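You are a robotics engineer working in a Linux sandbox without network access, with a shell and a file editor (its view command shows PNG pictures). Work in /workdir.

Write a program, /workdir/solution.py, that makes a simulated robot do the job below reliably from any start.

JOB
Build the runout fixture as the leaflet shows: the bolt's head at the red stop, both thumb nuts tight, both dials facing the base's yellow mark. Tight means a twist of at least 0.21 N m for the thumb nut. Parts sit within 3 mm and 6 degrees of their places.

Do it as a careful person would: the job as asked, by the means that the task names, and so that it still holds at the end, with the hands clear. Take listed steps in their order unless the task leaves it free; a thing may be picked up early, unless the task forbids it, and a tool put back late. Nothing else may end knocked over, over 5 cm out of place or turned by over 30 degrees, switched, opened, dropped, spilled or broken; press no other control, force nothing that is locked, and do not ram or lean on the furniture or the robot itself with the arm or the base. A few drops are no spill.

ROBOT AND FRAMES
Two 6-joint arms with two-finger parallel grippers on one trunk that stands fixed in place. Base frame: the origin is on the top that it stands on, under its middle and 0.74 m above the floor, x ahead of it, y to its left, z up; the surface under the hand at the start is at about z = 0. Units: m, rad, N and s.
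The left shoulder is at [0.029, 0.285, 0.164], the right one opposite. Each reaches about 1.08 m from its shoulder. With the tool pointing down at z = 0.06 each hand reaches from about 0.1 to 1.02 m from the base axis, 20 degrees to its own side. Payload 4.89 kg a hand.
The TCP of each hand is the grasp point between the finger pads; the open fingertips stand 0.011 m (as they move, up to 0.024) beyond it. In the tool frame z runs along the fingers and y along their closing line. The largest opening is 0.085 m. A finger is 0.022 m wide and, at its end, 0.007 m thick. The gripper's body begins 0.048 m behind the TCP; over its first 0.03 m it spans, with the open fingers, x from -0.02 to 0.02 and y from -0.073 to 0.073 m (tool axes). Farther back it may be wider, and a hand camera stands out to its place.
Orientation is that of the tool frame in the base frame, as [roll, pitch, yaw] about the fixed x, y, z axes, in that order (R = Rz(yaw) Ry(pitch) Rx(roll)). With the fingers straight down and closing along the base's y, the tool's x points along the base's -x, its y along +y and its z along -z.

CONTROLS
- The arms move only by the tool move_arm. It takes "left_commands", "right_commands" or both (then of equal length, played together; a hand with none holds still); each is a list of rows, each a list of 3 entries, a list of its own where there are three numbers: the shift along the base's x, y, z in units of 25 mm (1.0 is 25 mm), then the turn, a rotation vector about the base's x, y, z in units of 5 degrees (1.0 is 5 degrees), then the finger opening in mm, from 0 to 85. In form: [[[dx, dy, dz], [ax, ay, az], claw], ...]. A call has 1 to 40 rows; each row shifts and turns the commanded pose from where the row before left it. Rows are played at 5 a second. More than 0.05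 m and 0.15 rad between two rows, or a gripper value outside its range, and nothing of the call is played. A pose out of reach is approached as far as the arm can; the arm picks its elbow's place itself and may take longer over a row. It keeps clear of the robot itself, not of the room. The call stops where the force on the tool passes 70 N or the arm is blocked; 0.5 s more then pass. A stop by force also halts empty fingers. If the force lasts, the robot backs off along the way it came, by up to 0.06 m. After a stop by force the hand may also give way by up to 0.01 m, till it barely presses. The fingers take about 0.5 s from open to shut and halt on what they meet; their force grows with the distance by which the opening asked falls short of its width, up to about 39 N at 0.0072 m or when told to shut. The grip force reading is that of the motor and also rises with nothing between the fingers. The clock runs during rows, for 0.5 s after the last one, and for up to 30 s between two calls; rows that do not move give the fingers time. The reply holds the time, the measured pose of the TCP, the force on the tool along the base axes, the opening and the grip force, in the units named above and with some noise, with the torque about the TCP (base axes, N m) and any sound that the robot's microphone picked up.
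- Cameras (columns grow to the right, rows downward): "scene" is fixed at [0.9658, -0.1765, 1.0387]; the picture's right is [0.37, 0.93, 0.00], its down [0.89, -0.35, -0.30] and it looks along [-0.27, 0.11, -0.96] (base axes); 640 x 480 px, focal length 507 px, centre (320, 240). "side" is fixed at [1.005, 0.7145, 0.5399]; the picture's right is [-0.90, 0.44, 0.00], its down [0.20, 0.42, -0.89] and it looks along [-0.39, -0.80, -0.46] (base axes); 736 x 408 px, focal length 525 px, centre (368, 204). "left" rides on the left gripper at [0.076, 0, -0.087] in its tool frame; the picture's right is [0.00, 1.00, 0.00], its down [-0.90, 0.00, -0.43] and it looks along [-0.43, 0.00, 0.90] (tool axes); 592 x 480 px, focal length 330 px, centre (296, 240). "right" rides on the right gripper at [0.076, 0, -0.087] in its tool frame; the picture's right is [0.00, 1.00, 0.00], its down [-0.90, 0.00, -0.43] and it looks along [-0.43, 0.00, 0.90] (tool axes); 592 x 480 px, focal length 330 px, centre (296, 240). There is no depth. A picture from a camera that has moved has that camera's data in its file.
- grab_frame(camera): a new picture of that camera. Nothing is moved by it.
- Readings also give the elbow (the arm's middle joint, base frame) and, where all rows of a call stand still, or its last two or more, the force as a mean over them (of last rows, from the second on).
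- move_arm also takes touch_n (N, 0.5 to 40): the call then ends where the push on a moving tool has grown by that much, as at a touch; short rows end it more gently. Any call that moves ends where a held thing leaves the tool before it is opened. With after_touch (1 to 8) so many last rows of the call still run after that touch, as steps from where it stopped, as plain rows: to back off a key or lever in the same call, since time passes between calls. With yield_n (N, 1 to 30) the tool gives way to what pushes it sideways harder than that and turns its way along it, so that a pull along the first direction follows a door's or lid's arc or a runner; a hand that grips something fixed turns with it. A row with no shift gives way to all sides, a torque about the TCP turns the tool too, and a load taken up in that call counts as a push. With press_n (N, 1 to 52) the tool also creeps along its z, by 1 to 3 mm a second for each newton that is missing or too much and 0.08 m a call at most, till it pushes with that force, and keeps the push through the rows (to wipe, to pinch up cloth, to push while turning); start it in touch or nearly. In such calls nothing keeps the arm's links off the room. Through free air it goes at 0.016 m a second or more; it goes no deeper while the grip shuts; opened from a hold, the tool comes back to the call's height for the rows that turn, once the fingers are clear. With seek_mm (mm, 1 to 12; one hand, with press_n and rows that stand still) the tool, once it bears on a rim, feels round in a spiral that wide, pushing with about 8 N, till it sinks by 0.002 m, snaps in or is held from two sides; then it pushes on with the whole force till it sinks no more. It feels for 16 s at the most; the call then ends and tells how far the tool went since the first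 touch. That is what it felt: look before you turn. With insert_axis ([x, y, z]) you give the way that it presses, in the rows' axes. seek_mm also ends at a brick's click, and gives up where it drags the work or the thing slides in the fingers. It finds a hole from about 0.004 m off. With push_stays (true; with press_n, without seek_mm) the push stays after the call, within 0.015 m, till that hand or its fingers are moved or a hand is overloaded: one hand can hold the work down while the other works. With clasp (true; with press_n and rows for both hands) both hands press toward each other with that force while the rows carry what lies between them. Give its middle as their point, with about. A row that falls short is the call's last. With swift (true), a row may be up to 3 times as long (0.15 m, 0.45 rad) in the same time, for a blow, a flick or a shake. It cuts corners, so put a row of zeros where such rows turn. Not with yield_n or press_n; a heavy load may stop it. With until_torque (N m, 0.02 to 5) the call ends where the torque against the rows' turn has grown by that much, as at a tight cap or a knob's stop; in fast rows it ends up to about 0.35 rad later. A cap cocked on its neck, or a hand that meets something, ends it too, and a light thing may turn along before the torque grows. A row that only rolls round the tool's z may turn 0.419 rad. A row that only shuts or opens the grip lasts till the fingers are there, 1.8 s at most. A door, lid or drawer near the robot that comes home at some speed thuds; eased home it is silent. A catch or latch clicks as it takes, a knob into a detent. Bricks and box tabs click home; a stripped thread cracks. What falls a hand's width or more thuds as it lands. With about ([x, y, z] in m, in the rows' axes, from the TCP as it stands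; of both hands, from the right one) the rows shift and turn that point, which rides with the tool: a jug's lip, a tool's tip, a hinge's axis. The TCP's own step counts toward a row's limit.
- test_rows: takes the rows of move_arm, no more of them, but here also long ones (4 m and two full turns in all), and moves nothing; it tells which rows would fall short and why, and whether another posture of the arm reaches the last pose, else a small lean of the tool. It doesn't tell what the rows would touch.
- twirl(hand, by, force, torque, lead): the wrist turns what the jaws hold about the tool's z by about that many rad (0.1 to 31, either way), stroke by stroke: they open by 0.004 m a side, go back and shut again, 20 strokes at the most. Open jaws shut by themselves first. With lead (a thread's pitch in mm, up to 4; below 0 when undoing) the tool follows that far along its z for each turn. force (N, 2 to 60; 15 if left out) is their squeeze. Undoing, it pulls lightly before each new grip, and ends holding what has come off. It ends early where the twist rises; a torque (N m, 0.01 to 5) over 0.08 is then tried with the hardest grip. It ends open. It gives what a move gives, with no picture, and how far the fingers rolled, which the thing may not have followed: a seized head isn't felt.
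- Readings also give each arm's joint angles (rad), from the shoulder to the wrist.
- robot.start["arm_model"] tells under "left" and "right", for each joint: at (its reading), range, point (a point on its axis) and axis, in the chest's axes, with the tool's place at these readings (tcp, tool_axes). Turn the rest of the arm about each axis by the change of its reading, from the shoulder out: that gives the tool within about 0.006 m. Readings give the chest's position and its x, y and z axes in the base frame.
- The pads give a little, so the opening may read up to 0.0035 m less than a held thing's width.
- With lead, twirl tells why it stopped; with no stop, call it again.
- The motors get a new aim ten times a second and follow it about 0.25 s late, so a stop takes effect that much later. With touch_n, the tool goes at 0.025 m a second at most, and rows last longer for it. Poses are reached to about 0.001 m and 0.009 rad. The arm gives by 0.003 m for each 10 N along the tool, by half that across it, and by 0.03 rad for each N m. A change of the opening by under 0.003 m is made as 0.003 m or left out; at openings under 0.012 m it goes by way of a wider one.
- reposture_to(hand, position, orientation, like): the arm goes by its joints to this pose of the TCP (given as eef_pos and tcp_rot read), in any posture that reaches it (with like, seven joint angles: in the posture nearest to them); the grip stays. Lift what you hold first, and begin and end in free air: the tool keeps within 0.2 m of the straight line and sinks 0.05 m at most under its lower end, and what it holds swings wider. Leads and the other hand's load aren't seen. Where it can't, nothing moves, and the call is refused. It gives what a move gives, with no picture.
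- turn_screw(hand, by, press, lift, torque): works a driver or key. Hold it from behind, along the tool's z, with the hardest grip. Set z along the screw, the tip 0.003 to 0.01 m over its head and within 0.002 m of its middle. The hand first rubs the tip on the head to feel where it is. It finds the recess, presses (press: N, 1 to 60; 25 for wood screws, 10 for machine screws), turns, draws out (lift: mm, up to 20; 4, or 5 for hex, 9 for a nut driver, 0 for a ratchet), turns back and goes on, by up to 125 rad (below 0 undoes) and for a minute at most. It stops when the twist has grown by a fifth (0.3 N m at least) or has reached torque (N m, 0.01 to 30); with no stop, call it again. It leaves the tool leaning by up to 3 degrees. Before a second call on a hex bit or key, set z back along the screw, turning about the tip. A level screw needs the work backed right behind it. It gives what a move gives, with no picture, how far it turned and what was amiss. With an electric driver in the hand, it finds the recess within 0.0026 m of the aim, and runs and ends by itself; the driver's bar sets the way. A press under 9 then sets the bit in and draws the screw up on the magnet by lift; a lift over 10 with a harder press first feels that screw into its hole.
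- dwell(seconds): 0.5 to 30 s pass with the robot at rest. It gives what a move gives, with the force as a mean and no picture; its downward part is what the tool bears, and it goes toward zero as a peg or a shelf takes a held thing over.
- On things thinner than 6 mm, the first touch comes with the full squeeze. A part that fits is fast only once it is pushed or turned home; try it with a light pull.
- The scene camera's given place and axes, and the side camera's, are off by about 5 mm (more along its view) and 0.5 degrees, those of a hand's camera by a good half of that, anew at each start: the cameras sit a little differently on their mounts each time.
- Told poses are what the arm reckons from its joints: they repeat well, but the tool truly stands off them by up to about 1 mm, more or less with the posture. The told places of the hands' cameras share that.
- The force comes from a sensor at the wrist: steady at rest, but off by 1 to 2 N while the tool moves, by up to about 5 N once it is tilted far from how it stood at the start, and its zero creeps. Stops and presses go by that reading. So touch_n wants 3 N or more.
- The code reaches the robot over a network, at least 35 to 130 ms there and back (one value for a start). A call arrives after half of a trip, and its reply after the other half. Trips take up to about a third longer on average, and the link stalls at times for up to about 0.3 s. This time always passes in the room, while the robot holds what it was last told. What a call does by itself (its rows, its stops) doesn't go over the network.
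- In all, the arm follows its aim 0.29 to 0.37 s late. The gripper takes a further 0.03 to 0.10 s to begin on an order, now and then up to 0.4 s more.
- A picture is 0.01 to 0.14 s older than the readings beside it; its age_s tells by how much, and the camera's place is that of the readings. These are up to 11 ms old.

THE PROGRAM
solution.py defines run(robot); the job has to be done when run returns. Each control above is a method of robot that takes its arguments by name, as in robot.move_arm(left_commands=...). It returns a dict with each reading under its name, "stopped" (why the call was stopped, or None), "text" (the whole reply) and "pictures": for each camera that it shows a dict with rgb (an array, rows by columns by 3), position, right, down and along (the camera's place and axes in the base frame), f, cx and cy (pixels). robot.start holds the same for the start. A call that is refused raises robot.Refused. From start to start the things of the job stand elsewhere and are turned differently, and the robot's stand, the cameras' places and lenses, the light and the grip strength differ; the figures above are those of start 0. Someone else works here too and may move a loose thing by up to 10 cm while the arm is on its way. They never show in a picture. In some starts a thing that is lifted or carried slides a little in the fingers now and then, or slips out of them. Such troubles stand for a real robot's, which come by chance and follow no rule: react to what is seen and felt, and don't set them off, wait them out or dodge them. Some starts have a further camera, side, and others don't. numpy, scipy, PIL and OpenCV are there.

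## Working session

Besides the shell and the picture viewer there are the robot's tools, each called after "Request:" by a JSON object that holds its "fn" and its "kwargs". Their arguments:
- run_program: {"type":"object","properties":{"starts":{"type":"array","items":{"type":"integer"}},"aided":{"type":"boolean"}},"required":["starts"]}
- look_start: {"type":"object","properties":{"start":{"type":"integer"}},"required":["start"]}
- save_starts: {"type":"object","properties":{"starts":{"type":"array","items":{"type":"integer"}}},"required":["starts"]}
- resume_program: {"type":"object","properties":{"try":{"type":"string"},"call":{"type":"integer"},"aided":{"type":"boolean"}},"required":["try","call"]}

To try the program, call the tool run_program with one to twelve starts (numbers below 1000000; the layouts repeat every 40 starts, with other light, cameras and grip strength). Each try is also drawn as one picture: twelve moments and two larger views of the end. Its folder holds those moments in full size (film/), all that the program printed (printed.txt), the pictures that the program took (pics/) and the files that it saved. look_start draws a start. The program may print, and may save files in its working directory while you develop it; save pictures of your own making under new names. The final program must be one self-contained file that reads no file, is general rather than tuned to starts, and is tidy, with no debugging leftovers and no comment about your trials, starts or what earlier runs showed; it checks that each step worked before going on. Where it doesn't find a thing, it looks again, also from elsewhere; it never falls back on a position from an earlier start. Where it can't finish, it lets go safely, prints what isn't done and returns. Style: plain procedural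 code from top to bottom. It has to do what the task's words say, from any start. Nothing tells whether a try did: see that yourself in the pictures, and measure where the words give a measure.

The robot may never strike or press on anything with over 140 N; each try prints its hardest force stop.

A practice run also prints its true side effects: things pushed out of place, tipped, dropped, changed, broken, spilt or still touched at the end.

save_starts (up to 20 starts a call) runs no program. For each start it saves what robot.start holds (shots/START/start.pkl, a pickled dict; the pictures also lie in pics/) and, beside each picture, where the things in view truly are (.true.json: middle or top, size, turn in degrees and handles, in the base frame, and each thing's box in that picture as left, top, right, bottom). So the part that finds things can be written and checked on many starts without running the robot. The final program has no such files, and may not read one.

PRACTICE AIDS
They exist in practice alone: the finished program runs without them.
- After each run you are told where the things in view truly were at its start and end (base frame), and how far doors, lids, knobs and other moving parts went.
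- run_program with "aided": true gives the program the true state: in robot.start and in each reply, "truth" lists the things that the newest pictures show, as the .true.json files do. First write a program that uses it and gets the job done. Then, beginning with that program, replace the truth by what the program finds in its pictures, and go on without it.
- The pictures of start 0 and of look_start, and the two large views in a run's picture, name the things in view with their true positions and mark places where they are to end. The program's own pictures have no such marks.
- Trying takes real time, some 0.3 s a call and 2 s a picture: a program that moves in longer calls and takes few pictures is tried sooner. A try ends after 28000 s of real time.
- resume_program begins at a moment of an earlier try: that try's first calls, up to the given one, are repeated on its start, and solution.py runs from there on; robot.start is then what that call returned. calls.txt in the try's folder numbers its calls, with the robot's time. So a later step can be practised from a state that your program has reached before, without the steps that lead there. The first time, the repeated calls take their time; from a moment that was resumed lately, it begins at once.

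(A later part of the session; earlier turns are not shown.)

```bash
cd /workdir; cat src/j_job.py; sed -n 80,200p runs/032_start126/log.txt; cat runs/030_start126/printed.txt
```

```text
# ---------------------------------------------------------------- the job

MOST_ROUNDS = 100
FLOORS = (0, MAT_TOP, 20, BASE_TOP)


def loose(job, name=None):
    return [t for t in job.things if name in (None, t.name) and t.state == "loose"]


def steps_left(job):
    return [(name, goal) for name, goal in STEPS if not any(t.state == "set" and t.pose is goal for t in job.things)]


def tick_off(job):
    """Counts a step as done once its part has been seen in place and, if it is a nut, felt to be tight."""
    for name, goal in steps_left(job):
        for part in [t for t in loose(job, name) if is_at(t, goal) and (t.tight or name != "nut")][:1]:
            part.pose, part.state = goal, "set"
            job.sweeps = 0


def arm_for(job, point):
    return job.arms[int(point[1] > 0)] if abs(point[1]) > 0.1 else min(job.arms, key=lambda arm: arm.parked)


def look_around(job, point, yaw):
    """Looks for the lost parts within a hand's breadth of a point, on the table and on the fixture."""
    arm = arm_for(job, point)
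    spot = np.r_[np.clip(point[:2], TABLE_LOW + 0.1, TABLE_HIGH - 0.1), 0]
    views = close_views(job, arm, spot, yaw * arm.side, 270) + close_views(job, arm, spot, (yaw - 90) * arm.side, 270)
    for other in near(loose(job), spot, 0.1):
        if len(views_of(views, other.pose[:3, 3])) > 3 and refit(job, other, views) < -0.08:
            job.things = others_than(job, other)
    identify(job, views, spot[:2] - 0.16, spot[:2] + 0.16, FLOORS)
    identify(job, views, np.array([-0.06, -0.17]), np.array([0.06, 0.17]), (42, 56, 70, 112))
    identify_perched(job, views)


def look_everywhere(job, aside):
    views = [view for arm in job.arms for view in sweep(job, arm, aside)]
    identify(job, views, floors=FLOORS)
    identify_perched(job, views)


def look_for_lost(job):
    """Makes the next search for a lost part: about the point where it was, or all over the table."""
    point, variation = job.searches[0]
    try:
        if point is None:
            look_everywhere(job, variation)
        else:
            look_around(job, point, variation)
    finally:
        job.searches = job.searches[1:] if missing(job, job.doubted[-1].name) else []


def inspect(job):
    """Looks again at the fitted parts that no later one covers; one that is out of place counts as loose again."""
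    fitted = [t for _, goal in STEPS for t in job.things if t.pose is goal]
    for number, part in enumerate(fitted):
        goal = part.pose
        if all(norm(apply(t.pose, t.model.skin)[:, :2] - goal[:2, 3]).min() > 2 * MM for t in fitted[number + 1:]):
            arm = arm_for(job, goal[:3, 3])
            locate(job, arm, part, 45 * arm.side)
            if is_at(part, goal):
                part.pose = goal
            else:
                part.state = "loose"


def burden(job, part):
    """A loose part that lies over this one, or None."""
    own = apply(part.pose, part.model.skin[::3])
    below = cKDTree(own[:, :2])
    for other in near(loose(job), part.pose[:3, 3], part.model.radius, part):
        points = apply(other.pose, other.model.skin[::3])
        over = below.query(points[:, :2])[0] < 1.5 * MM
        under = cKDTree(points[:, :2]).query(own[:, :2])[0] < 1.5 * MM
        if over.sum() > 5 and points[over, 2].mean() > own[under, 2].mean() + 2 * MM:
            return other
    return None


def on_base(part):
    return (abs(apply(part.pose, part.model.skin)[:, :2]) < np.array([40, 150]) * MM).all(1).any()


def next_part(job, name, goal):
    """The part to move next and its goals. Dials are stood on their posts first, where they can be gripped from above;
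    what lies on the base or on a wanted part is taken out of the way."""
    lying = [dial for dial in loose(job, "dial") if dial.pose[2, 2] < 0.9 and name in ("dowel", "dial")]
    strays = [t for t in loose(job) if t.name != name and on_base(t)]
    part = min(lying or strays or loose(job, name),
               key=lambda t: norm(gap(t.pose, goal)[0]) - t.pose[2, 2] ** 2 + 5 * bool(burden(job, t)) - 2 * on_base(t))
    if burden(job, part):
        return burden(job, part), [], 0
    if lying:
        posts = [home for home in KINDS["dial"].homes if overlap("dial", home, others_than(job, part)) < 0.04]
        return part, [post @ turn for post in posts for turn in (EYE, spin(Z, 180))], 60
    return part, [] if strays else [goal @ turn for turn in KINDS[name].turns], 0


def move_part(job, part, goals, most_tilt):
    """Carries the part; where the fingers have no room, carries off a neighbour or else slides the part aside."""
    if carry(job, part, goals, most_tilt):
        return
    neighbours = sorted(near(loose(job), part.pose[:3, 3], part.model.radius + 0.05, part),
                        key=lambda t: norm(gap(t.pose, part.pose)[0]) + (t.name == "dial" and t.pose[2, 2] > 0.9))
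    for group in [[t] for t in neighbours] + [neighbours]:
        would_help = plan_step(room_map(job, part, *group), job.arms, part, goals, most_tilt)
        if would_help and any(carry(job, t, []) for t in group):
            return
    shove(job, part)


def hampered(job, part):
    """Whether the leaflet stands so far to one side that the upper arm might brush it in reaching for the part."""
    arm = job.arms[int((job.arms[0].bench @ job.leaflet.pose)[1, 3] > 0)]
    angles = solve(arm, moved(DOWN, [*part.pose[:2, 3], 0.06]))
    return (abs((arm.bench @ job.leaflet.pose)[1, 3]) > 0.025 and angles is not None
            and angles[0] * arm.axes[0, 2] * arm.side > 0
            and arm_clearance(arm, room_map(job, *others_than(job, job.leaflet)), angles) < 25 * MM)


def slide_leaflet(job, by):
    """Pushes the leaflet's stand along the mat's edge with the open fingers, once no part lies in its way."""
    leaflet, way = job.leaflet, np.sign(by)
    for part in loose(job):
        points = apply(inverse(leaflet.pose), apply(part.pose, part.model.skin))
        if ((points[:, 0] < 12 * MM) & (abs(points[:, 1] - by / 2) < 0.26 + abs(by) / 2)).any():
            return move_part(job, part, [], 0)
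    arm = job.arms[int(way < 0)]
    beside = leaflet.pose @ LEAN @ shift(-4, -way * 239, 166) @ spin(Y, -90) @ spin(Z, -way * 90)
    before = beside @ shift(0, 0, -60)
    travel(job, arm, before, 85)
    if not move(job, arm, [beside], stride=5, touch_n=6):
        move(job, arm, [moved(beside, (by + way * 15 * MM) * Y)], stride=5, touch_n=12)
        leaflet.pose = moved(leaflet.pose, (arm.pose[1, 3] - beside[1, 3] - way * 15 * MM) * Y)
    move(job, arm, [arm.pose @ shift(15, 0, 0), arm.pose @ shift(15, 0, -60)], stride=10)
    locate_leaflet(job, arm)


def restore_leaflet(job):
    for _ in range(5):
        away = 0 if job.leaflet_home is None else gap(job.leaflet.pose, job.leaflet_home)[0][1]
        if abs(away) < 15 * MM:
            return
        slide_leaflet(job, away)
    raise Stuck("the leaflet is not back in its place")


def advance(job, name, goal):
    """Does the next thing that helps this step on."""
    part, goals, most_tilt = next_part(job, name, goal)
    if hampered(job, part):
        slide_leaflet(job, -(job.arms[0].bench @ job.leaflet.pose)[1, 3])
    else:
        move_part(job, part, goals, most_tilt)


def set_down(job, arm):
    """Lays what the hand holds on a free part of the mat, if the grip allows in a way in which it lies still."""
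    room, part = room_map(job), arm.load
    part.pose = aimed(arm) @ inverse(arm.grip)
    still = [place @ turn for place in free_places(room, part) for turn in KINDS[part.name].alike]
    as_held = [resting(part.model, moved(part.pose, spot - part.pose[:3, 3]), MAT_TOP) for spot in free_spots(room, part)]
    for places, lift in (still, 0), (as_held, 10):
        poses = [shift(0, 0, lift) @ place @ arm.grip for place in places]
        for pose in sorted((pose for pose in poses if tilt(pose) < 62), key=lambda pose: norm(np.r_[gap(arm.pose, pose)])):
            ease, opening = hand_ease(room, pose, round(arm.width))
            if ease < 1 and arm_ease(room, pose, arm)[0] < 1.5:
                travel(job, arm, moved(clear_above(room, pose, carried_points(arm), Z), 30 * MM * Z))
                move(job, arm, [moved(pose, -15 * MM * Z)], stride=4, touch_n=4)
                let_go(job, arm, opening)
                return locate(job, arm, part, heading(arm.pose))
    raise Stuck(f"there is no room to lay the {part.name} down")


def recover(job):
    """After a mishap: raises the hand at work and sets down what it holds."""
    for arm in job.arms:
        if not arm.parked and arm.pose[2, 3] < 0.22:
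            higher = moved(aimed(arm), min(0.07, 0.22 - arm.pose[2, 3]) * Z)
            move(job, arm, [clear_above(room_map(job), higher, carried_points(arm), Z)], stride=10)
        if arm.load:
            set_down(job, arm)


def work(job):
    """Does one round of work. Tells whether the fixture is finished."""
    tick_off(job)
    left = steps_left(job)
    if len(STEPS) - len(left) >= LAST_STEP: return True  # dev
    if job.leaflet_home is None:
        survey(job)
    elif job.searches:
        lost_at = job.doubted[-1].pose[:3, 3]
        job.disturbed |= job.doubted[-1].state == "held" and (abs(lost_at[:2]) < (0.12, 0.23)).all()
        look_for_lost(job)
    elif job.disturbed or not left:
        job.disturbed = False
        inspect(job)
        return not steps_left(job)
    elif loose(job, left[0][0]):
        advance(job, *left[0])
    elif job.sweeps < 4:
        job.sweeps += 1
        look_everywhere(job, (0.06, 0.03, -0.03, 0)[job.sweeps - 1])
    else:
        raise Stuck(f"a {left[0][0]} cannot be found")
    checkpoint(job)  # dev
    return False


def build(job):
    """Works through the steps in the leaflet's order, trying again where something goes wrong."""
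    shaken = False
    for _ in range(MOST_ROUNDS):
        try:
            if shaken:
                recover(job)
                shaken = False
            if work(job):
                return
        except (Trouble, job.robot.Refused) as trouble:
            print(f"Trying again: {trouble}.")
            setback(job)  # dev
            shaken = True
    raise Stuck("too much went wrong")


def stand_clear(job):
    """Lays down what a hand still holds, puts the leaflet back and draws both arms up."""
    for duty in recover, restore_leaflet, park_both:
        for attempt in range(3):
            try:
                if attempt:
                    recover(job)
                duty(job)
                break
            except (Trouble, Stuck, job.robot.Refused) as trouble:
                print(f"While clearing up: {trouble}.")


def run(robot):
    job = Record(robot=robot, arms=[make_arm(robot.start, "right", -1), make_arm(robot.start, "left", 1)],
                 things=[], leaflet=None, leaflet_home=None,
                 doubted=[], shunned=[], searches=[], sweeps=0, disturbed=False)
    try:
        build(job)
    except Stuck as trouble:
        print(f"Stopped: {trouble}.")
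    stand_clear(job)
    finished(job)  # dev
    left = [name for name, _ in steps_left(job)]
    print("Not fitted: " + ", ".join(left) + "." if left else "The fixture is built.")
  #98 t194 l n4 {} at[130.9 313.2  63.8] err[-0.  -0.   0.1] F[ 0.3 -0.1 -0.9] T[-2.  4.  0.] g0.0 w70.7  
  #99 t194 glance dial at[133.1 317.5  18.5] d[-0.3 -0.4  0. ] r[ 0.  -0.   0.1] s0.49
CHECKPOINT call 99 done 0 t194 cpu150 missing ['washer']
  #100 t200 l n16 {} at[  4.  282.9 109.1] err[ 0.   0.7 -0.1] F[ 0.7  0.1 -0.5] T[-3.  8.  0.] g0.0 w85.3  
  #102 t202 l n5 {} at[ -1.8 412.1 109.3] err[1.  0.6 0.1] F[ 0.5 -0.3 -0.6] T[3. 5. 0.] g0.1 w85.3  
  #104 t204 l n4 {} at[-72.8 343.4 100.9] err[0.  0.4 0.4] F[ 0.4  0.1 -0.7] T[-4.  4. -1.] g0.2 w85.3  
  #105 t204 located dial at[-40.8 340.2  19. ] d[ 1.6 -0.4 -0. ] r[0.  0.  0.1] s0.45
plan dial left True 4.6 38.0 58.0 54 68 70 [ 0.  0. 19.]
Stopped: dev stop.
  #106 t214 l n8 {} at[-72.7 343.4 171.7] err[0.1 0.3 1.1] F[ 0.1 -0.5 -1. ] T[ 4.  1. -1.] g0.1 w85.3  
  #107 t219 l n20 {} at[-169.2  412.9  620.4] err[0.4 1.  0.6] F[ 0.4 -0.2 -1.1] T[ 0.  5. -1.] g0.1 w85.3  
  #108 t220 r n1 {} at[-175.  -209.7  619.9] err[0.6 0.2 0.2] F[-0.1  0.4 -0.5] T[-4. -3.  2.] g0.0 w85.3  
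TRUE dowel pin [  13.2 -299.2   26.7] 0 84
TRUE dowel pin [ 236.2 -320.6   16.7] 0 168
TRUE dowel pin [  93.3 -216.3   26.7] 0 8
TRUE dowel pin [ -31.7 -227.1   26.7] 0 17
TRUE riser block [ 159.3 -262.4   15.7] 0 90
TRUE vee block [ 151.1 -397.4   13.7] 0 -105
TRUE riser block [  24.3 -233.2   15.7] 0 -154
TRUE vee block [  23.1 -399.2   13.7] 0 -171
TRUE end stop [ -35.7 -262.1   41.7] 0 90
TRUE long test bolt [175.7  -0.5  25.7] 90 -180
TRUE gauge bridge [104.7  -0.4  23.7] 0 90
TRUE square column [170.  196.5  64.7] 0 90
TRUE thick washer [170.1 264.5  19.7] 0 90
TRUE square column [100.  196.7  64.7] 0 90
TRUE thick washer [100.1 264.7  19.7] 0 90
TRUE dial gauge [142.2 326.6  19.7] 90 120
Not fitted: dowel, dowel, dowel, dowel, riser, riser, vee, vee, stop, bolt, column, column, bridge, washer, washer, nut, nut, dial, dial.
END call 109 t220 cpu160 setbacks 0 mem 593 cores 2
Trying again: the left arm did not get there (stopped in row 16 (left hand): the force on the tool passed its limit at 98 N (the readings are from after the stop); the commanded pose is now the measured one).
Trying again: the dial is not where it was.
Trying again: the dial is not where it was.
Trying again: the dial is not where it was.
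Trying again: the dowel is not where it was.
Trying again: the dowel is not where it was.
Trying again: the dowel is not where it was.
Trying again: the dowel slipped out of the fingers.
Trying again: the dowel could not be reached: the fingers met something.
Trying again: the dowel is not where it was.
Trying again: the dowel slipped out of the fingers.
Trying again: the dowel was missed: the fingers shut to 0 mm.
Trying again: the dowel has been moved.
Trying again: the dowel has been moved.
Trying again: the dowel has been moved.
Trying again: the dowel was missed: the fingers shut to 0 mm.
Stopped: too much went wrong.
Not fitted: dowel, dowel, dowel, riser, riser, vee, vee, stop, bolt, column, column, bridge, washer, washer, nut, nut, dial, dial.
```

```bash
cd /workdir; cat t51.py t69.py t74.py; sed -n 76,112p runs/030_start126/calls.txt | cut -c1-260; ls runs/030_start126/pics | head -12; cat runs/030_start126/pics/$(ls runs/030_start126/pics | grep json | sed -n 6p)
```

```text
from dev import *
import dev
def survey_views(run,hi=80):
    D=pickle.load(open(f'runs/{run}/views.pkl','rb')); 
    st=sorted(glob.glob(f'runs/{run}/state*.pkl'),key=lambda f:int(f.split('state')[1][:-4]))[0]
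    job=load_state(st); n=int(st.split('state')[1][:-4])
    V=runviews(run,lambda d:6<d['call']<=n)
    A={a.name:a for a in job.arms}
    for v in V.values(): a=A[v.d.arm]; v.pose=inverse(a.bench)@v.d.told@a.mount
    return job,list(V.values())
def resharp(v,k):
    im=np.float32(v.rgb); im=im+k*(im-cv2.GaussianBlur(im,(0,0),1.2))
    w=make_view(dict(rgb=im,f=v.f,cx=v.centre[0]+.5,cy=v.centre[1]+.5),v.pose); v.slopes=w.slopes
if __name__=='__main__':
  for run in ['023_start10','023_start5']:
    job,V=survey_views(run)
    V=[v for v in V if v.d.arm=='left']
    T=[t for t in loose(job) if t.pose[1,3]>0.1]
    if run.endswith('10'): T.append(thing('column',COLUMN,shift(100,197,65),'loose'))
    rng=np.random.default_rng(0)
    fake=[(n,resting(KINDS[n].model,shift(rng.uniform(-100,240),rng.uniform(150,420),0)@spin(Z,rng.uniform(0,360))@frame(turn=turn_between(KINDS[n].rests[-1],Z)),10)) for n in ['dial','nut','dowel','column']*25]
    fake=[(n,p) for n,p in fake if not overlaps(n,p,job.things+T)]
    for k in (0,.5,1,1.5,2.5):
        for v in V: resharp(v,k)
        s=[(t.name,round(fit_part(t.name,t.pose,V,others_than(job,t))[1],2)) for t in T]
        f=np.array([fit_part(n,p,V,job.things+T)[1] for n,p in fake[:30]])
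        print(run,k,' '.join(f'{n} {x}' for n,x in s),'| false mean %.3f max %.3f'%(f.mean(),f.max()),flush=True)
from t51 import *
for run in sys.argv[1:]:
    job,V=survey_views(run); old=loose(job)
    job.things=[t for t in job.things if t.state=='fixed' and t.name!='cloth']; t=time.time()
    for a in job.arms:
        own=[v for v in V if v.d.arm==a.name and abs(v.pose[2,3]-0.3)<0.03 and v.d.call>10]
        job.things.append(thing('cloth',find_cloth(own,a.side),EYE,'fixed'))
    identify(job,V)
    print(run,len(V),round(time.time()-t),'s missing',[k for k in KINDS if missing(job,k)],flush=True)
    for p in loose(job):
        d=min([norm(gap(o.pose,p.pose)[0]) for o in old if o.name==p.name]+[1])
        if d>.0015: print('  new',p.name,p.pose[:3,3]*1000,p.pose[2,:3],round(d*1000,1),fit_part(p.name,p.pose,V,others_than(job,p))[1])
    for p in loose(job):
        if abs(p.pose[1,3])<0.33 and p.pose[0,3]>-0.05: continue
        if p.name=='dial':
            posts = [home for home in KINDS["dial"].homes if overlap("dial", home, others_than(job, p))<0.04]
            goals,mt=[post @ turn for post in posts for turn in (EYE, spin(Z, 180))],60
        else:
            goals,mt=[g@turn for n,g in STEPS if n==p.name for turn in KINDS[n].turns][:len(KINDS[p.name].turns)],0
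        pl=plan_step(room_map(job,p),job.arms,p,goals,mt)
        if not pl or pl.cost>6: print('  plan',p.name,p.pose[:3,3]*1000,pl and (pl.arm.name,pl.final,round(pl.cost,1),pl.width,tilt(pl.start@pl.grip).round(),tilt(pl.goal@pl.grip).round()),flush=True)
"""t74.py run lo hi: raw pictures of a final-build run by call number"""
import sys,glob,os,json,numpy as np,cv2
from PIL import Image
run,lo,hi=sys.argv[1],int(sys.argv[2]),int(sys.argv[3])
calls=[l.split() for l in open(f'runs/{run}/calls.txt') if 'grab_frame' in l]
fs=sorted([f for f in glob.glob(f'runs/{run}/pics/*.png') if not os.path.basename(f).startswith('000_')],key=lambda f:int(os.path.basename(f).split('_')[0]))
print(len(calls),len(fs)); ims=[]
for c,f in zip(calls,fs):
    if lo<=int(c[0])<=hi:
        j=json.load(open(f[:-4]+'.json')); print(c[0],c[1],os.path.basename(f),{k:np.round(v,3).tolist() for k,v in j.items() if k in('position','along')})
        im=cv2.resize(np.array(Image.open(f))[...,:3],None,fx=.7,fy=.7,interpolation=cv2.INTER_AREA); cv2.putText(im,c[0],(5,20),0,.7,(255,255,0),2); ims.append(im)
while len(ims)%4: ims.append(ims[0]*0)
Image.fromarray(np.vstack([np.hstack(ims[i:i+4]) for i in range(0,len(ims),4)])).save('tmp/a.png')
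76 104.7 s move_arm
77 104.8 s grab_frame
78 107.6 s move_arm
79 107.7 s grab_frame
80 140.6 s move_arm
81 140.8 s grab_frame
82 142.7 s move_arm
83 142.8 s grab_frame
84 144.6 s move_arm
85 144.7 s grab_frame
86 176.4 s move_arm
87 176.6 s grab_frame
88 178.5 s move_arm
89 179.8 s move_arm
90 180.0 s grab_frame
91 181.6 s move_arm
92 184.8 s move_arm
93 185.0 s grab_frame
94 187.4 s move_arm
95 187.5 s grab_frame
96 190.0 s move_arm
97 190.1 s grab_frame
98 193.1 s move_arm
99 194.4 s move_arm
100 196.0 s move_arm
101 196.1 s grab_frame
102 228.4 s move_arm
103 228.6 s grab_frame
104 230.5 s move_arm
105 230.6 s grab_frame
106 232.4 s move_arm
107 232.5 s grab_frame
108 264.2 s move_arm
109 264.4 s grab_frame
110 266.6 s move_arm
111 268.4 s move_arm
112 268.6 s grab_frame
000_left.json
000_left.png
000_right.json
000_right.png
000_scene.json
000_scene.png
000_side.json
000_side.png
004_right.json
004_right.png
005_right.json
005_right.png
{"position": [0.4498, -0.0001, 0.4693], "right": [-0.0017, 1.0, -0.0003], "down": [0.9635, 0.0017, 0.2677], "along": [0.2677, 0.0002, -0.9635], "f": 329.8, "cx": 296.0, "cy": 240.0, "age_s": 0.044}
```

```bash
cd /workdir; cat src/h_plan.py src/i_carry.py
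```

```text
# ---------------------------------------------------------------- choosing grips

EASY = 3


@lru_cache(None)
def grips(name):
    """The ways to grip a part: for each turn of the tool in the part's frame, the tool's places, the firmest first."""
    sort, ways = KINDS[name], []
    offsets = lattice([0] if name == "nut" else np.arange(-12, 13, 3), [0], np.r_[-2:6, 6:20:2]) * MM
    for held in sort.holds:
        middle = held.patch.mean(0)
        for lean, flip in lattice(np.arange(0, 360, 7.5), [0, 180] if len(sort.turns) == 1 else [0]):
            turn = moved(held.place, -held.place[:3, 3]) @ spin(Y, lean) @ DOWN @ spin(Z, flip)
            local = ((held.patch - middle) @ turn[:3, :3])[None] - offsets[:, None]
            covered, after_sliding = (((abs(local[..., 0]) < 11.1 * MM) & (local[..., 2] < end * MM)).mean(1)
                                      for end in (0.1, -6.9))
            costs = (held.cost + 2.5 * (1 - covered) + 0.8 * (1 - after_sliding)
                     + 15 * abs(offsets[:, 0]) + 15 * offsets[:, 2])
            origins = middle + (offsets - fingertip(held.width) * MM * Z) @ turn[:3, :3].T
            skin = sort.model.skin[::5] @ turn[:3, :3]
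            behind = skin[abs(skin[:, 0] - middle @ turn[:3, 0]) < 35 * MM, 2].min() - origins @ turn[:3, 2]
            places = [(costs[i], moved(turn, origins[i])) for i in np.argsort(costs)
                      if covered[i] > 0.4 and behind[i] > -45 * MM]
            skin = apply(inverse(places[0][1]), sort.model.skin[::5]) if places else None
            if places and all(depth_in(solid, skin).max() < MM for solid in fingers(held.width + 16, held.width)):
                ways.append(Record(turn=turn, width=held.width, places=places,
                                   origins=np.array([p[:3, 3] for _, p in places])))
    return ways


def tilt(pose):
    return np.degrees(np.arccos(np.clip(-pose[..., 2, 2], -1, 1)))


def way_out(pose):
    """The direction nearest to straight up in which open fingers slide off what they held."""
    return unit(Z - pose[2, 1] * pose[:3, 1])


def maybe_free(room, pose, way):
    """A rough test of all the places of one way to grip a part at this pose: where might the hand have room?"""
    key = pose.round(4).tobytes(), id(way)
    if key not in room.known:
        points = hand_points(min(85, way.width + 6), way.width)[::13] @ (pose @ way.turn)[:3, :3].T
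        cloud = (apply(pose, way.origins)[:, None] + points).reshape(-1, 3)
        room.known[key] = (cloud[:, 2] > room.heights[1][map_cells(cloud)] + MM).reshape(len(way.origins), -1).all(1)
    return room.known[key]


def hand_ease(room, pose, width):
    """What it costs to have the hand at this pose (more where it is tight), and how far it may open there."""
    key = pose.round(4).tobytes(), width
    if key not in room.known:
        room.known[key] = np.inf, 0
        for cost, margin, spare in (1.6, 1, 6), (0.8, 3, 8), (0.3, 3, 14), (0, 6, 16):
            points = apply(pose, hand_points(min(85, width + spare), width))
            if headroom(room, points, margin) < 1.4 * MM or headroom(room, points + 20 * MM * way_out(pose), margin) < 0:
                break
            room.known[key] = cost, min(85, width + spare)
    return room.known[key]


def arm_ease(room, pose, arm):
    """What it costs to have the arm at this pose, and its joint angles there."""
    key = pose.round(4).tobytes(), arm.name
    if key not in room.known:
        angles = solve(arm, pose)
        clearance = -1 if angles is None else arm_clearance(arm, room, angles)
        room.known[key] = (np.inf, arm.zero) if clearance < 0 else (
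            60 * max(0, 20 * MM - clearance) + max(0, abs(angles[-1]) - 2.6)
            + 20 * max(0, -arm.side * (arm.bench @ pose)[1, 3] - 0.22) + 2 * failures(room, arm, pose), angles)
    return room.known[key]


def reaches(arm, pose):
    return all(solve(arm, moved(pose, height * Z)) is not None for height in (0, 0.08))


def plan_carry(room, arms, name, pose, goals, extras, most_tilt, limit=np.inf):
    """The easiest way to take a part from a pose to one of the goals, each with its extra cost; None if there is none."""
    starts, goals, options = pose @ np.array(KINDS[name].alike), np.array(goals), []
    for way in grips(name):
        taking, leaving = starts @ way.turn, goals @ way.turn
        ending = np.where(tilt(leaving) < most_tilt + 1, (tilt(leaving) / 50) ** 2 + extras, np.inf)
        for k in np.flatnonzero(tilt(taking) < 65) if ending.min() < np.inf else ():
            turning = np.arccos(np.clip((leaving[:, :3, :3] * taking[k, :3, :3]).sum((1, 2)) / 2 - 0.5, -1, 1))
            for arm in arms:
                least = ((tilt(taking[k]) / 50) ** 2 + 2 * max(0, -arm.side * pose[1, 3])
                         + 0.12 * norm(gap(arm.pose, taking[k])[1]) + ending + 0.12 * turning)
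                options.append((least.min() + way.places[0][0], least, way, starts[k], arm))
    best = None
    for lowest, least, way, start, arm in sorted(options, key=lambda option: option[0]):
        for k in np.flatnonzero(maybe_free(room, start, way)) if lowest < limit else ():
            firmness, grip = way.places[k]
            reach, angles = arm_ease(room, start @ way.places[0][1], arm)
            spent = firmness + reach + 0.12 * max(0, abs(angles - arm.angles).max() - np.pi)
            for end in np.argsort(least):
                if least[end] + spent >= limit:
                    break
                if maybe_free(room, goals[end], way)[k]:
                    there, final = arm_ease(room, goals[end] @ way.places[0][1], arm)
                    cost = least[end] + spent + there + 0.3 * max(0, abs(final - angles).max() - np.pi)
                    tight, opening = hand_ease(room, start @ grip, way.width) if cost < limit else (np.inf, 0)
                    cramped, release = hand_ease(room, goals[end] @ grip, way.width) if cost + tight < limit else (np.inf, 0)
                    if cost + tight + cramped < limit and reaches(arm, start @ grip) and reaches(arm, goals[end] @ grip):
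                        best = Record(cost=cost + tight + cramped, arm=arm, start=start, grip=grip, width=way.width,
                                      opening=opening, release=release, goal=goals[end], choice=end)
                        limit = best.cost - 0.03
    return best


def free_spots(room, part):
    """A few points on the mat with much room about them."""
    space = cv2.distanceTransform(np.uint8(room.heights[3] < (MAT_TOP + 1) * MM), cv2.DIST_L2, 5)
    spots = lattice(*(steps(low + 40, high - 40, 10) for low, high in MAT), [MAT_TOP]) * MM
    worth = np.minimum(space[map_cells(spots)], 70) - 60 * norm(spots - part.pose[:3, 3]) - 30 * abs(spots[:, 1])
    chosen = []
    for spot in spots[np.argsort(-worth)]:
        if len(chosen) < 4 and all(norm(spot - other) > 0.06 for other in chosen + [part.pose[:3, 3]]):
            chosen.append(spot)
    return chosen


def free_places(room, part):
    """Poses for the part at the free spots, in each way that it can lie."""
    sort = KINDS[part.name]
    places = [resting(sort.model, frame(spot) @ spin(Z, yaw) @ frame(turn=turn_between(rest, Z)), MAT_TOP)
              for spot in free_spots(room, part) for rest in sort.rests for yaw in range(0, 360, 30)]
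    return [place for place in places if headroom(room, apply(place, sort.model.skin), 6) > -MM]


def plan_step(room, arms, part, goals, most_tilt):
    """The next carry on a part's way to one of the goals: straight there, or to a free place for a new grip.
    With no goals, the part is only to be taken out of the way."""
    direct = plan_carry(room, arms, part.name, part.pose, goals, 0, most_tilt) if len(goals) else None
    places = [] if direct and direct.cost < EASY + 1 + tilt(direct.goal @ direct.grip) / 30 else free_places(room, part)
    later = np.array([EASY + 5 * (1 - place[2, 2]) * (part.name != "dial") for place in places])
    settled = (later > EASY + 1) | (len(goals) == 0)
    for count in range(25 if places else 0):
        aside = plan_carry(room, arms, part.name, part.pose, places, later + 20 * (count == 24) * ~settled, 60,
                           direct.cost if direct else np.inf)
        if aside is None:
            break
        if settled[aside.choice]:
            aside.final = False
            return aside
        onward = plan_carry(room, arms, part.name, aside.goal, goals, 0, most_tilt)
        later[aside.choice] += max(0, (onward.cost if onward else 12) - 1 - most_tilt / 40)
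        settled[aside.choice] = True
    if direct:
        direct.final = True
    return direct


def free_slides(room, part):
    """The level shifts by which a part can slide without meeting anything, those to the most open places first."""
    points, slides = apply(part.pose, part.model.skin[::3]), []
    around = part.pose[:3, 3] + np.vstack([np.c_[circle(size, sides=48), np.zeros(48)] for size in steps(0.06, 0.2, 0.01)])

    def buried(way):
        return (points[:, 2] < room.heights[1][map_cells(points + way)] - 2 * MM).mean()

    for direction in np.c_[circle(2), np.zeros(24)]:
        for way in np.outer(steps(0.01, 0.2, 0.01), direction):
            middle = (part.pose[:3, 3] + way)[:2]
            if buried(way) > buried(0) + 0.01 or (middle < TABLE_LOW + 0.06).any() or (middle > TABLE_HIGH - 0.07).any():
                break
            rise = room.heights[3][map_cells(around + way)] - points[:, 2].min()
            crowding = np.clip(rise / norm(around - part.pose[:3, 3]) - 0.3, 0, 1).mean()
            slides.append((20 * crowding + 8 * norm(way), way))
    return sorted((slide for slide in slides if norm(slide[1]) > 0.035), key=lambda slide: slide[0])


def plan_slide(room, arms, part, way, limit):
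    """The easiest way to slide a part so far: pushed from behind or, with no room for that, drawn along by its top."""
    points, middle, best = apply(part.pose, part.model.skin), part.pose[:3, 3], None
    offsets = (points - middle) * [1, 1, 0]
    top = points[np.argmax(points[:, 2] - 0.7 * norm(offsets))]
    tips = []
    for lift in (2, 5, 8, 13):
        height = points[:, 2].min() + lift * MM
        ahead = offsets[(norm(np.cross(offsets, unit(way))) < 14 * MM) & (points[:, 2] > height - 1.5 * MM)] @ unit(way)
        if height < top[2] - 1.5 * MM:
            tips.append((lift / 10, np.r_[(middle + (ahead.min(initial=0) - 17 * MM) * unit(way))[:2], height]))
    for extra, tip in tips + [(5 + 40 * norm(way), top)]:
        for lean, yaw in lattice((0, 20, -20, 40, -40), range(0, 360, 30)):
            hand = frame(tip) @ spin(Z, yaw) @ spin(Y, lean) @ DOWN @ shift(0, 0, -fingertip(0) - 0.2 * abs(lean))
            path, spent = [moved(hand, share * way) for share in steps(0, 1, 0.01 / norm(way))], extra + abs(lean) / 30
            if spent < limit and all(hand_ease(room, pose, 0)[0] < np.inf for pose in path):
                spent += max(hand_ease(room, pose, 0)[0] for pose in path)
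                for arm in arms:
                    cost = spent + max(arm_ease(room, pose, arm)[0] for pose in (hand, path[-1]))
                    if cost < limit:
                        best, limit = Record(cost=cost, arm=arm, hand=hand, way=way, on_top=tip is top), cost
    return best


def plan_shove(room, arms, part):
    """The easiest slide that takes a part to a more open place, if possible one where it can be gripped."""
    best, limit = None, 20
    for crowding, way in free_slides(room, part)[:60]:
        plan = plan_slide(room, arms, part, way, limit - crowding)
        if plan:
            onward = plan_step(room, arms, thing(part.name, part.model, moved(part.pose, way), "loose"), [], 0)
            plan.cost += crowding + (min(onward.cost - EASY, 5) if onward else 6)
            if plan.cost < limit:
                best, limit = plan, plan.cost
    return best


# ---------------------------------------------------------------- carrying one part

SINK = [0, 0, -1]
NUT_TORQUE = 0.3
PUSHED = ("dowel", "stop", "column")
WASHER_DROP = 6
SLIDING = np.eye(6)[[0, 2, 4]]


def close_views(job, arm, point, yaw, height):
    """Near views of a point, from both sides and from behind."""
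    eyes = apply(frame(point) @ spin(Z, yaw), np.array([(-0.18, -0.37, 1), (-0.18, 0.37, 1), (-0.6, 0, 0.95)]) * height * MM)
    if norm(eyes[1] - arm.pose[:3, 3]) < norm(eyes[0] - arm.pose[:3, 3]):
        eyes = eyes[[1, 0, 2]]
    return [view for view in (look_from(job, arm, eye, yaw) for eye in eyes) if view]


def locate(job, arm, part, yaw):
    """Corrects the poses of a part and of its loose neighbours from near by."""
    height = 175 if part.name == "dial" else np.clip(3.4 * part.model.radius / MM, 175, 230)
    views = close_views(job, arm, part.pose[:3, 3], yaw, height)
    for other in near(job.things, part.pose[:3, 3], 0.05, part):
        if other.state == "loose" and len(views_of(views, other.pose[:3, 3])) == 3:
            refit(job, other, views)
    if refit(job, part, views, thorough=True) <= 0:
        raise forget(job, part, "is not where it was")


def across_ray(view, pose, by):
    return norm(np.cross(by, unit(pose[:3, 3] - view.pose[:3, 3])))


def still_there(job, arm, part, if_hidden):
    """Whether one picture from where the hand is shows the part at its pose."""
    view, others = take_view(job, arm), near(others_than(job, part), part.pose[:3, 3], 0.12)
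    pose, score = fit(part.model, part.pose, [view], others, (3, 2, 1.5, 1), FLAT)
    note("glance", part.name, pose, part.pose, score)  # dev
    if len(visible_edges(view, part.model, part.pose, others)) < 0.35 * len(visible_edges(view, part.model, part.pose)):
        return if_hidden
    return score > KINDS[part.name].sure - 0.05 and across_ray(view, pose, gap(pose, part.pose)[0]) < 2.2 * MM


def clear_above(room, pose, points, way):
    """The pose drawn back along the way till the points are well above everything."""
    while headroom(room, apply(pose, points), 3) < 8 * MM:
        pose = moved(pose, 2 * MM * way)
    return pose


def height_over(arm, pose):
    return arm.pose[2, 3] - pose[2, 3]


def take(job, part, plan):
    """Grips a part and notes how it looks between the fingers."""
    arm, grasp = plan.arm, plan.start @ plan.grip
    hover = clear_above(room_map(job), grasp, hand_points(plan.opening, 0), way_out(grasp))
    travel(job, arm, hover, plan.opening, rest=1)
    if not still_there(job, arm, part, if_hidden=True):
        job.shunned.append((arm.name, grasp))
        raise forget(job, part, "has been moved")
    if part.name == "washer":
        move(job, arm, [moved(grasp, -4 * MM * Z)], stride=3, touch_n=4)
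    else:
        move(job, arm, [grasp], stride=5, touch_n=6)
    if height_over(arm, grasp) > 2.5 * MM:
        job.shunned.append((arm.name, grasp))
        raise forget(job, part, "could not be reached: the fingers met something")
    move(job, arm, [], 0, rest=2)
    if abs(arm.width - plan.width) > 3.5:
        width = arm.width
        job.shunned.append((arm.name, grasp))
        move(job, arm, [], plan.opening, rest=1)
        raise forget(job, part, f"was missed: the fingers shut to {width:.0f} mm")
    arm.load, arm.grip_width, part.state = part, arm.width, "held"
    arm.grip = plan.grip @ frame(apply(inverse(grasp), arm.pose[:3, 3]) * [1, 0, 1])
    view = take_view(job, arm)
    arm.snapshot = snapshot(view, part.model, view.pose @ inverse(arm.grip @ arm.mount),
                            near(job.things, part.pose[:3, 3], 0.03))


def slid_poses(held, asides, turns):
    return [moved(shift(x, 0, z) @ held, turn=np.radians(turn) * Y) for x, z, turn in lattice(asides, (0, 4, 8), turns)]


def part_in_hand(view, held, look, edge_on):
    """Where a part is in the tool frame, judging by its look when it was gripped, and how well that fits.
    Of a dial seen edge on only the edges across it count, and it is taken to slide along the fingers alone."""
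    asides, freedom = ((0,), SLIDING[1:]) if edge_on else ((0, -4, 4), SLIDING)
    if edge_on:
        look = Record(edges=look.edges[abs(look.edges[:, 3]) > 0.3], solids=[], radius=look.radius)
    best, score = held, fit(look, held, [view], (), (1,), freedom)[1]
    for turns, ways, surer in ((0,), freedom[:-1], 0.06), ((-16, -8, 0, 8, 16), freedom, 0.1):
        pose, rival = best_fit(look, slid_poses(held, asides, turns), [view], freedom=ways)
        if rival > score + surer:
            best, score = pose, rival
    return best, score


def dial_in_hand(view, held):
    """The same for a dial held by its rim, which can also roll between the pads: only its stem and its cap show that."""
    pose, _ = best_fit(DIAL, slid_poses(held, (0, -4, 4), (0, -10, 10)), [view], freedom=SLIDING)
    rolling = np.r_[0, 0, 0, pose[:3, 0]][None]
    rolls = [(*fit(STEM, pose @ spin(X, roll), [view], (), (1.5, 1), rolling), abs(roll)) for roll in range(-15, 16)]
    rolled, score, _ = max(rolls, key=lambda found: found[1] - 0.004 * found[2])
    pose, score = fit(DIAL, rolled if score > 0.235 else pose, [view], (), (1.5, 1, 1), np.vstack([SLIDING, rolling]))
    return pose if norm(apply(pose, DIAL.corners) - apply(held, DIAL.corners)).max() > 1.5 * MM else held, score - 0.1


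def has_slid(job, arm):
    """Looks at the part between the fingers and corrects the grip if it has slid along the pads or turned on them."""
    view, held, dial = take_view(job, arm), inverse(arm.grip), arm.load.name == "dial"
    view.pose = arm.mount
    by_rim = dial and abs(held[1, 0]) < 0.5
    pose, score = dial_in_hand(view, held) if by_rim else part_in_hand(view, held, arm.snapshot, dial)
    note("slide", arm.load.name, pose, held, score)  # dev
    if score < 0.2:
        raise Trouble(f"the {arm.load.name} lies askew in the fingers")
    arm.grip = inverse(pose)
    return pose is not held


def let_go(job, arm, opening):
    """Opens the fingers and draws them off."""
    part, here = arm.load, arm.pose
    part.pose, part.state, arm.load = here @ inverse(arm.grip), "loose", None
    move(job, arm, [], opening, rest=2)
    move(job, arm, [clear_above(room_map(job), aimed(arm), hand_points(opening, 0), way_out(here))], stride=12, rest=1)


def lower(job, arm, target):
    """Lowers the held part till it touches."""
    move(job, arm, [moved(target, -3 * MM * Z)], stride=4, touch_n=4)
    note("lowered", arm.load.name, arm.pose, target, 0)  # dev


def tap_in(job, arm, target, depth):
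    """Where a dial's plunger has met the rim of its hole, taps round about till it sinks in. Tells whether it did."""
    for x, y in np.vstack([circle(7, sides=6), circle(14, sides=10)]):
        if height_over(arm, target) < depth - 6 * MM:
            return True
        spot = shift(x, y, 0) @ target
        move(job, arm, [moved(arm.pose, 5 * MM * Z), moved(spot, (height_over(arm, target) + 5 * MM) * Z)], rest=1)
        lower(job, arm, spot)
    return False


def put(job, plan):
    """Lifts the held part, brings it to its goal and lets go once it is felt to be in place."""
    arm, part, room = plan.arm, plan.arm.load, room_map(job)
    depth = -headroom(room, apply(plan.goal, part.model.skin), 1)
    inserted = depth > 4 * MM
    goal = shift(0, 1.8 * (part.name == "bolt" and inserted), 0) @ plan.goal
    move(job, arm, [moved(aimed(arm), 25 * MM * Z)], stride=8)
    for _ in range(5):
        travel(job, arm, moved(clear_above(room, goal @ arm.grip, carried_points(arm), Z), 16 * MM * Z), rest=1)
        if has_slid(job, arm):
            continue
        if inserted and part.name == "nut" and abs(inverse(arm.grip)[0, 3]) > 2 * MM:
            raise Trouble("the nut is held off its axis")
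        target = goal @ arm.grip
        lower(job, arm, target)
        if not inserted or part.name in ("nut", "bolt"):
            break
        if (part.name != "dial" or tap_in(job, arm, target, depth)) and slide_in(job, arm, target, depth):
            break
    else:
        job.shunned.append((arm.name, goal @ arm.grip))
        raise Trouble(f"the {part.name} does not go into its place")
    if inserted and part.name == "nut":
        tighten(job, arm, target)
    if inserted and part.name == "bolt":
        move(job, arm, [moved(plan.goal @ arm.grip, height_over(arm, target) * Z)], rest=1)
    let_go(job, arm, plan.release)
    if inserted and part.name in PUSHED:
        push_home(job, arm, part, plan.goal)


def slide_in(job, arm, target, depth):
    """Presses the held part down, feeling round for the hole where it bears on a rim. Tells whether it went in."""
    mouth, sinking = min(depth - 2.5 * MM, 12 * MM), True
    force = 16 if arm.load.name == "dowel" else 9
    for _ in range(6):
        before = height_over(arm, target)
        if before < (1.5 * MM if sinking else mouth):
            break
        if sinking:
            move(job, arm, [], rest=8, press_n=force, yield_n=1.5, insert_axis=SINK)
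            note("pressed", arm.load.name, arm.pose, target, 0)  # dev
            sinking = before - 4 * MM > height_over(arm, target) > 3 * MM
        else:
            move(job, arm, [], rest=2, press_n=force, seek_mm=5, insert_axis=SINK)
            note("sought", arm.load.name, arm.pose, target, 0)  # dev
            if height_over(arm, target) > before - 4 * MM:
                break
    went_in = height_over(arm, target) < mouth
    move(job, arm, [arm.pose])
    return went_in


def top_press(part, goal, hand):
    """The hand's pose when its shut fingertips rest on the part at its goal."""
    return moved(hand, goal[:3, 3] + (part.model.corners[:, 2].max() + fingertip(0) * MM) * Z - hand[:3, 3])


def push_home(job, arm, part, goal):
    """Presses on the part's top with the shut fingertips till it is at its height."""
    home = top_press(part, goal, aimed(arm))
    move(job, arm, [moved(home, height_over(arm, home) * Z)], 0, rest=1)
    move(job, arm, [home], stride=4, touch_n=4)
    for force in range(20, 53, 8):
        before = height_over(arm, home)
        move(job, arm, [], rest=7, press_n=force, yield_n=1.5)
        note("pushed", part.name, arm.pose, home, force)  # dev
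        if before - 0.3 * MM < height_over(arm, home) < 1.5 * MM:
            break
    part.pose = moved(goal, height_over(arm, home) * Z)
    move(job, arm, [moved(arm.pose, 15 * MM * Z)], 28, stride=12, rest=1)


def twirl(job, arm, by):
    reply = job.robot.twirl(hand=arm.name, by=by, force=15, torque=NUT_TORQUE * (1 if by > 0 else 2), lead=1.5 * np.sign(by))
    read(arm, reply)
    arm.aim = arm.told
    note(f"twirled {reply['fingers rolled']} {reply['stopped']} w{arm.width}", "nut", arm.pose, arm.pose, 0)  # dev
    return reply["stopped"] or ""


def tighten(job, arm, target):
    """Screws the held nut down and notes whether the torque was reached."""
    for _ in range(5):
        stopped = twirl(job, arm, 31)
        if stopped or height_over(arm, target) < -4 * MM:
            break
    arm.load.tight = "torque asked" in stopped


def finish(job, part, plan):
    """Drives home a part that already stands in its place. A nut that went tight too early is first eased back."""
    arm = plan.arm
    if part.name == "nut":
        take(job, part, plan)
        if part.tight:
            twirl(job, arm, -7)
        tighten(job, arm, plan.goal @ arm.grip)
        let_go(job, arm, plan.release)
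    else:
        travel(job, arm, moved(top_press(part, plan.goal, plan.goal @ plan.grip), 25 * MM * Z), 0)
        push_home(job, arm, part, plan.goal)


def is_at(part, goal):
    if KINDS[part.name].round:
        return norm(gap(part.pose, goal)[0]) < 2.6 * MM and abs(part.pose[:3, 2] @ goal[:3, 2]) > np.cos(np.radians(10))
    if part.name == "bolt":
        return norm(gap(part.pose, goal)[0]) < 2.6 * MM and degrees_between(part.pose[:3, 1], goal[:3, 1]) < 5
    misses = [gap(part.pose @ turn, goal) for turn in KINDS[part.name].alike]
    return any(norm(by) < 2.6 * MM and norm(turn) < np.radians(5) for by, turn in misses)


def shove(job, part):
    """Slides a part that cannot be gripped toward free room with the shut fingertips, and has it looked for there."""
    plan = plan_shove(room_map(job, part), job.arms, part)
    if plan is None:
        raise forget(job, part, "leaves no room for the fingers")
    print("shove", part.name, plan.arm.name, plan.cost, plan.way * 1000, plan.on_top, tilt(plan.hand), plan.hand[:3, 3] * 1000)  # dev
    arm, before = plan.arm, apply(part.pose, part.model.corners)
    locate(job, arm, part, heading(plan.hand))
    if cKDTree(before).query(apply(part.pose, part.model.corners))[0].max() > 5 * MM:
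        return
    job.shunned.append((arm.name, plan.hand))
    travel(job, arm, clear_above(room_map(job), moved(plan.hand, 10 * MM * Z), hand_points(0, 0), Z), 0)
    if plan.on_top:
        move(job, arm, [moved(plan.hand, -4 * MM * Z)], stride=3, touch_n=4)
        move(job, arm, [moved(arm.pose, plan.way)], stride=3, press_n=6, insert_axis=SINK)
    elif not move(job, arm, [plan.hand], stride=4, touch_n=5):
        move(job, arm, [moved(plan.hand, plan.way)], stride=5, touch_n=10)
    went = (arm.pose[:3, 3] - plan.hand[:3, 3]) * [1, 1, 0]
    move(job, arm, [moved(arm.pose, 40 * MM * Z - 4 * MM * unit(plan.way))], stride=10)
    part.pose = moved(part.pose, went)
    forget(job, part, "has been slid")


def confirm(job, arm, part, goal):
    """Makes sure by sight where a part lies that has just been let go."""
    if not (is_at(part, goal) and still_there(job, arm, part, if_hidden=False)):
        locate(job, arm, part, heading(arm.pose))


def carry(job, part, goals, most_tilt=0):
    """Takes a part one step toward one of the goals, or out of the way if there are none. Tells whether it found a way."""
    drop = shift(0, 0, WASHER_DROP * (part.name == "washer"))
    goals = [drop @ goal for goal in goals]
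    plan = plan_step(room_map(job, part), job.arms, part, goals, most_tilt)
    if plan:
        locate(job, plan.arm, part, heading(plan.start @ plan.grip))
        plan = plan_step(room_map(job, part), [plan.arm], part, goals, most_tilt)
    if not plan:
        return False
    print("plan", part.name, plan.arm.name, plan.final, round(plan.cost, 1), tilt(plan.start @ plan.grip).round(), tilt(plan.goal @ plan.grip).round(), plan.width, plan.opening, plan.release, (inverse(plan.grip)[:3, 3] * 1000).round())  # dev
    if plan.final and part.name in (*PUSHED, "nut") and is_started(part.pose, plan.goal):
        finish(job, part, plan)
    else:
        take(job, part, plan)
        put(job, plan)
    if plan.final and part.name == "washer":
        part.pose = plan.goal = inverse(drop) @ plan.goal
    confirm(job, plan.arm, part, plan.goal)
    return True
```

Request:
{"fn": "save_starts", "kwargs": {"starts": [126]}}

```text
shots/126: start.pkl, pics/000_scene.true.json, pics/000_right.true.json, pics/000_left.true.json, pics/000_side.true.json
```

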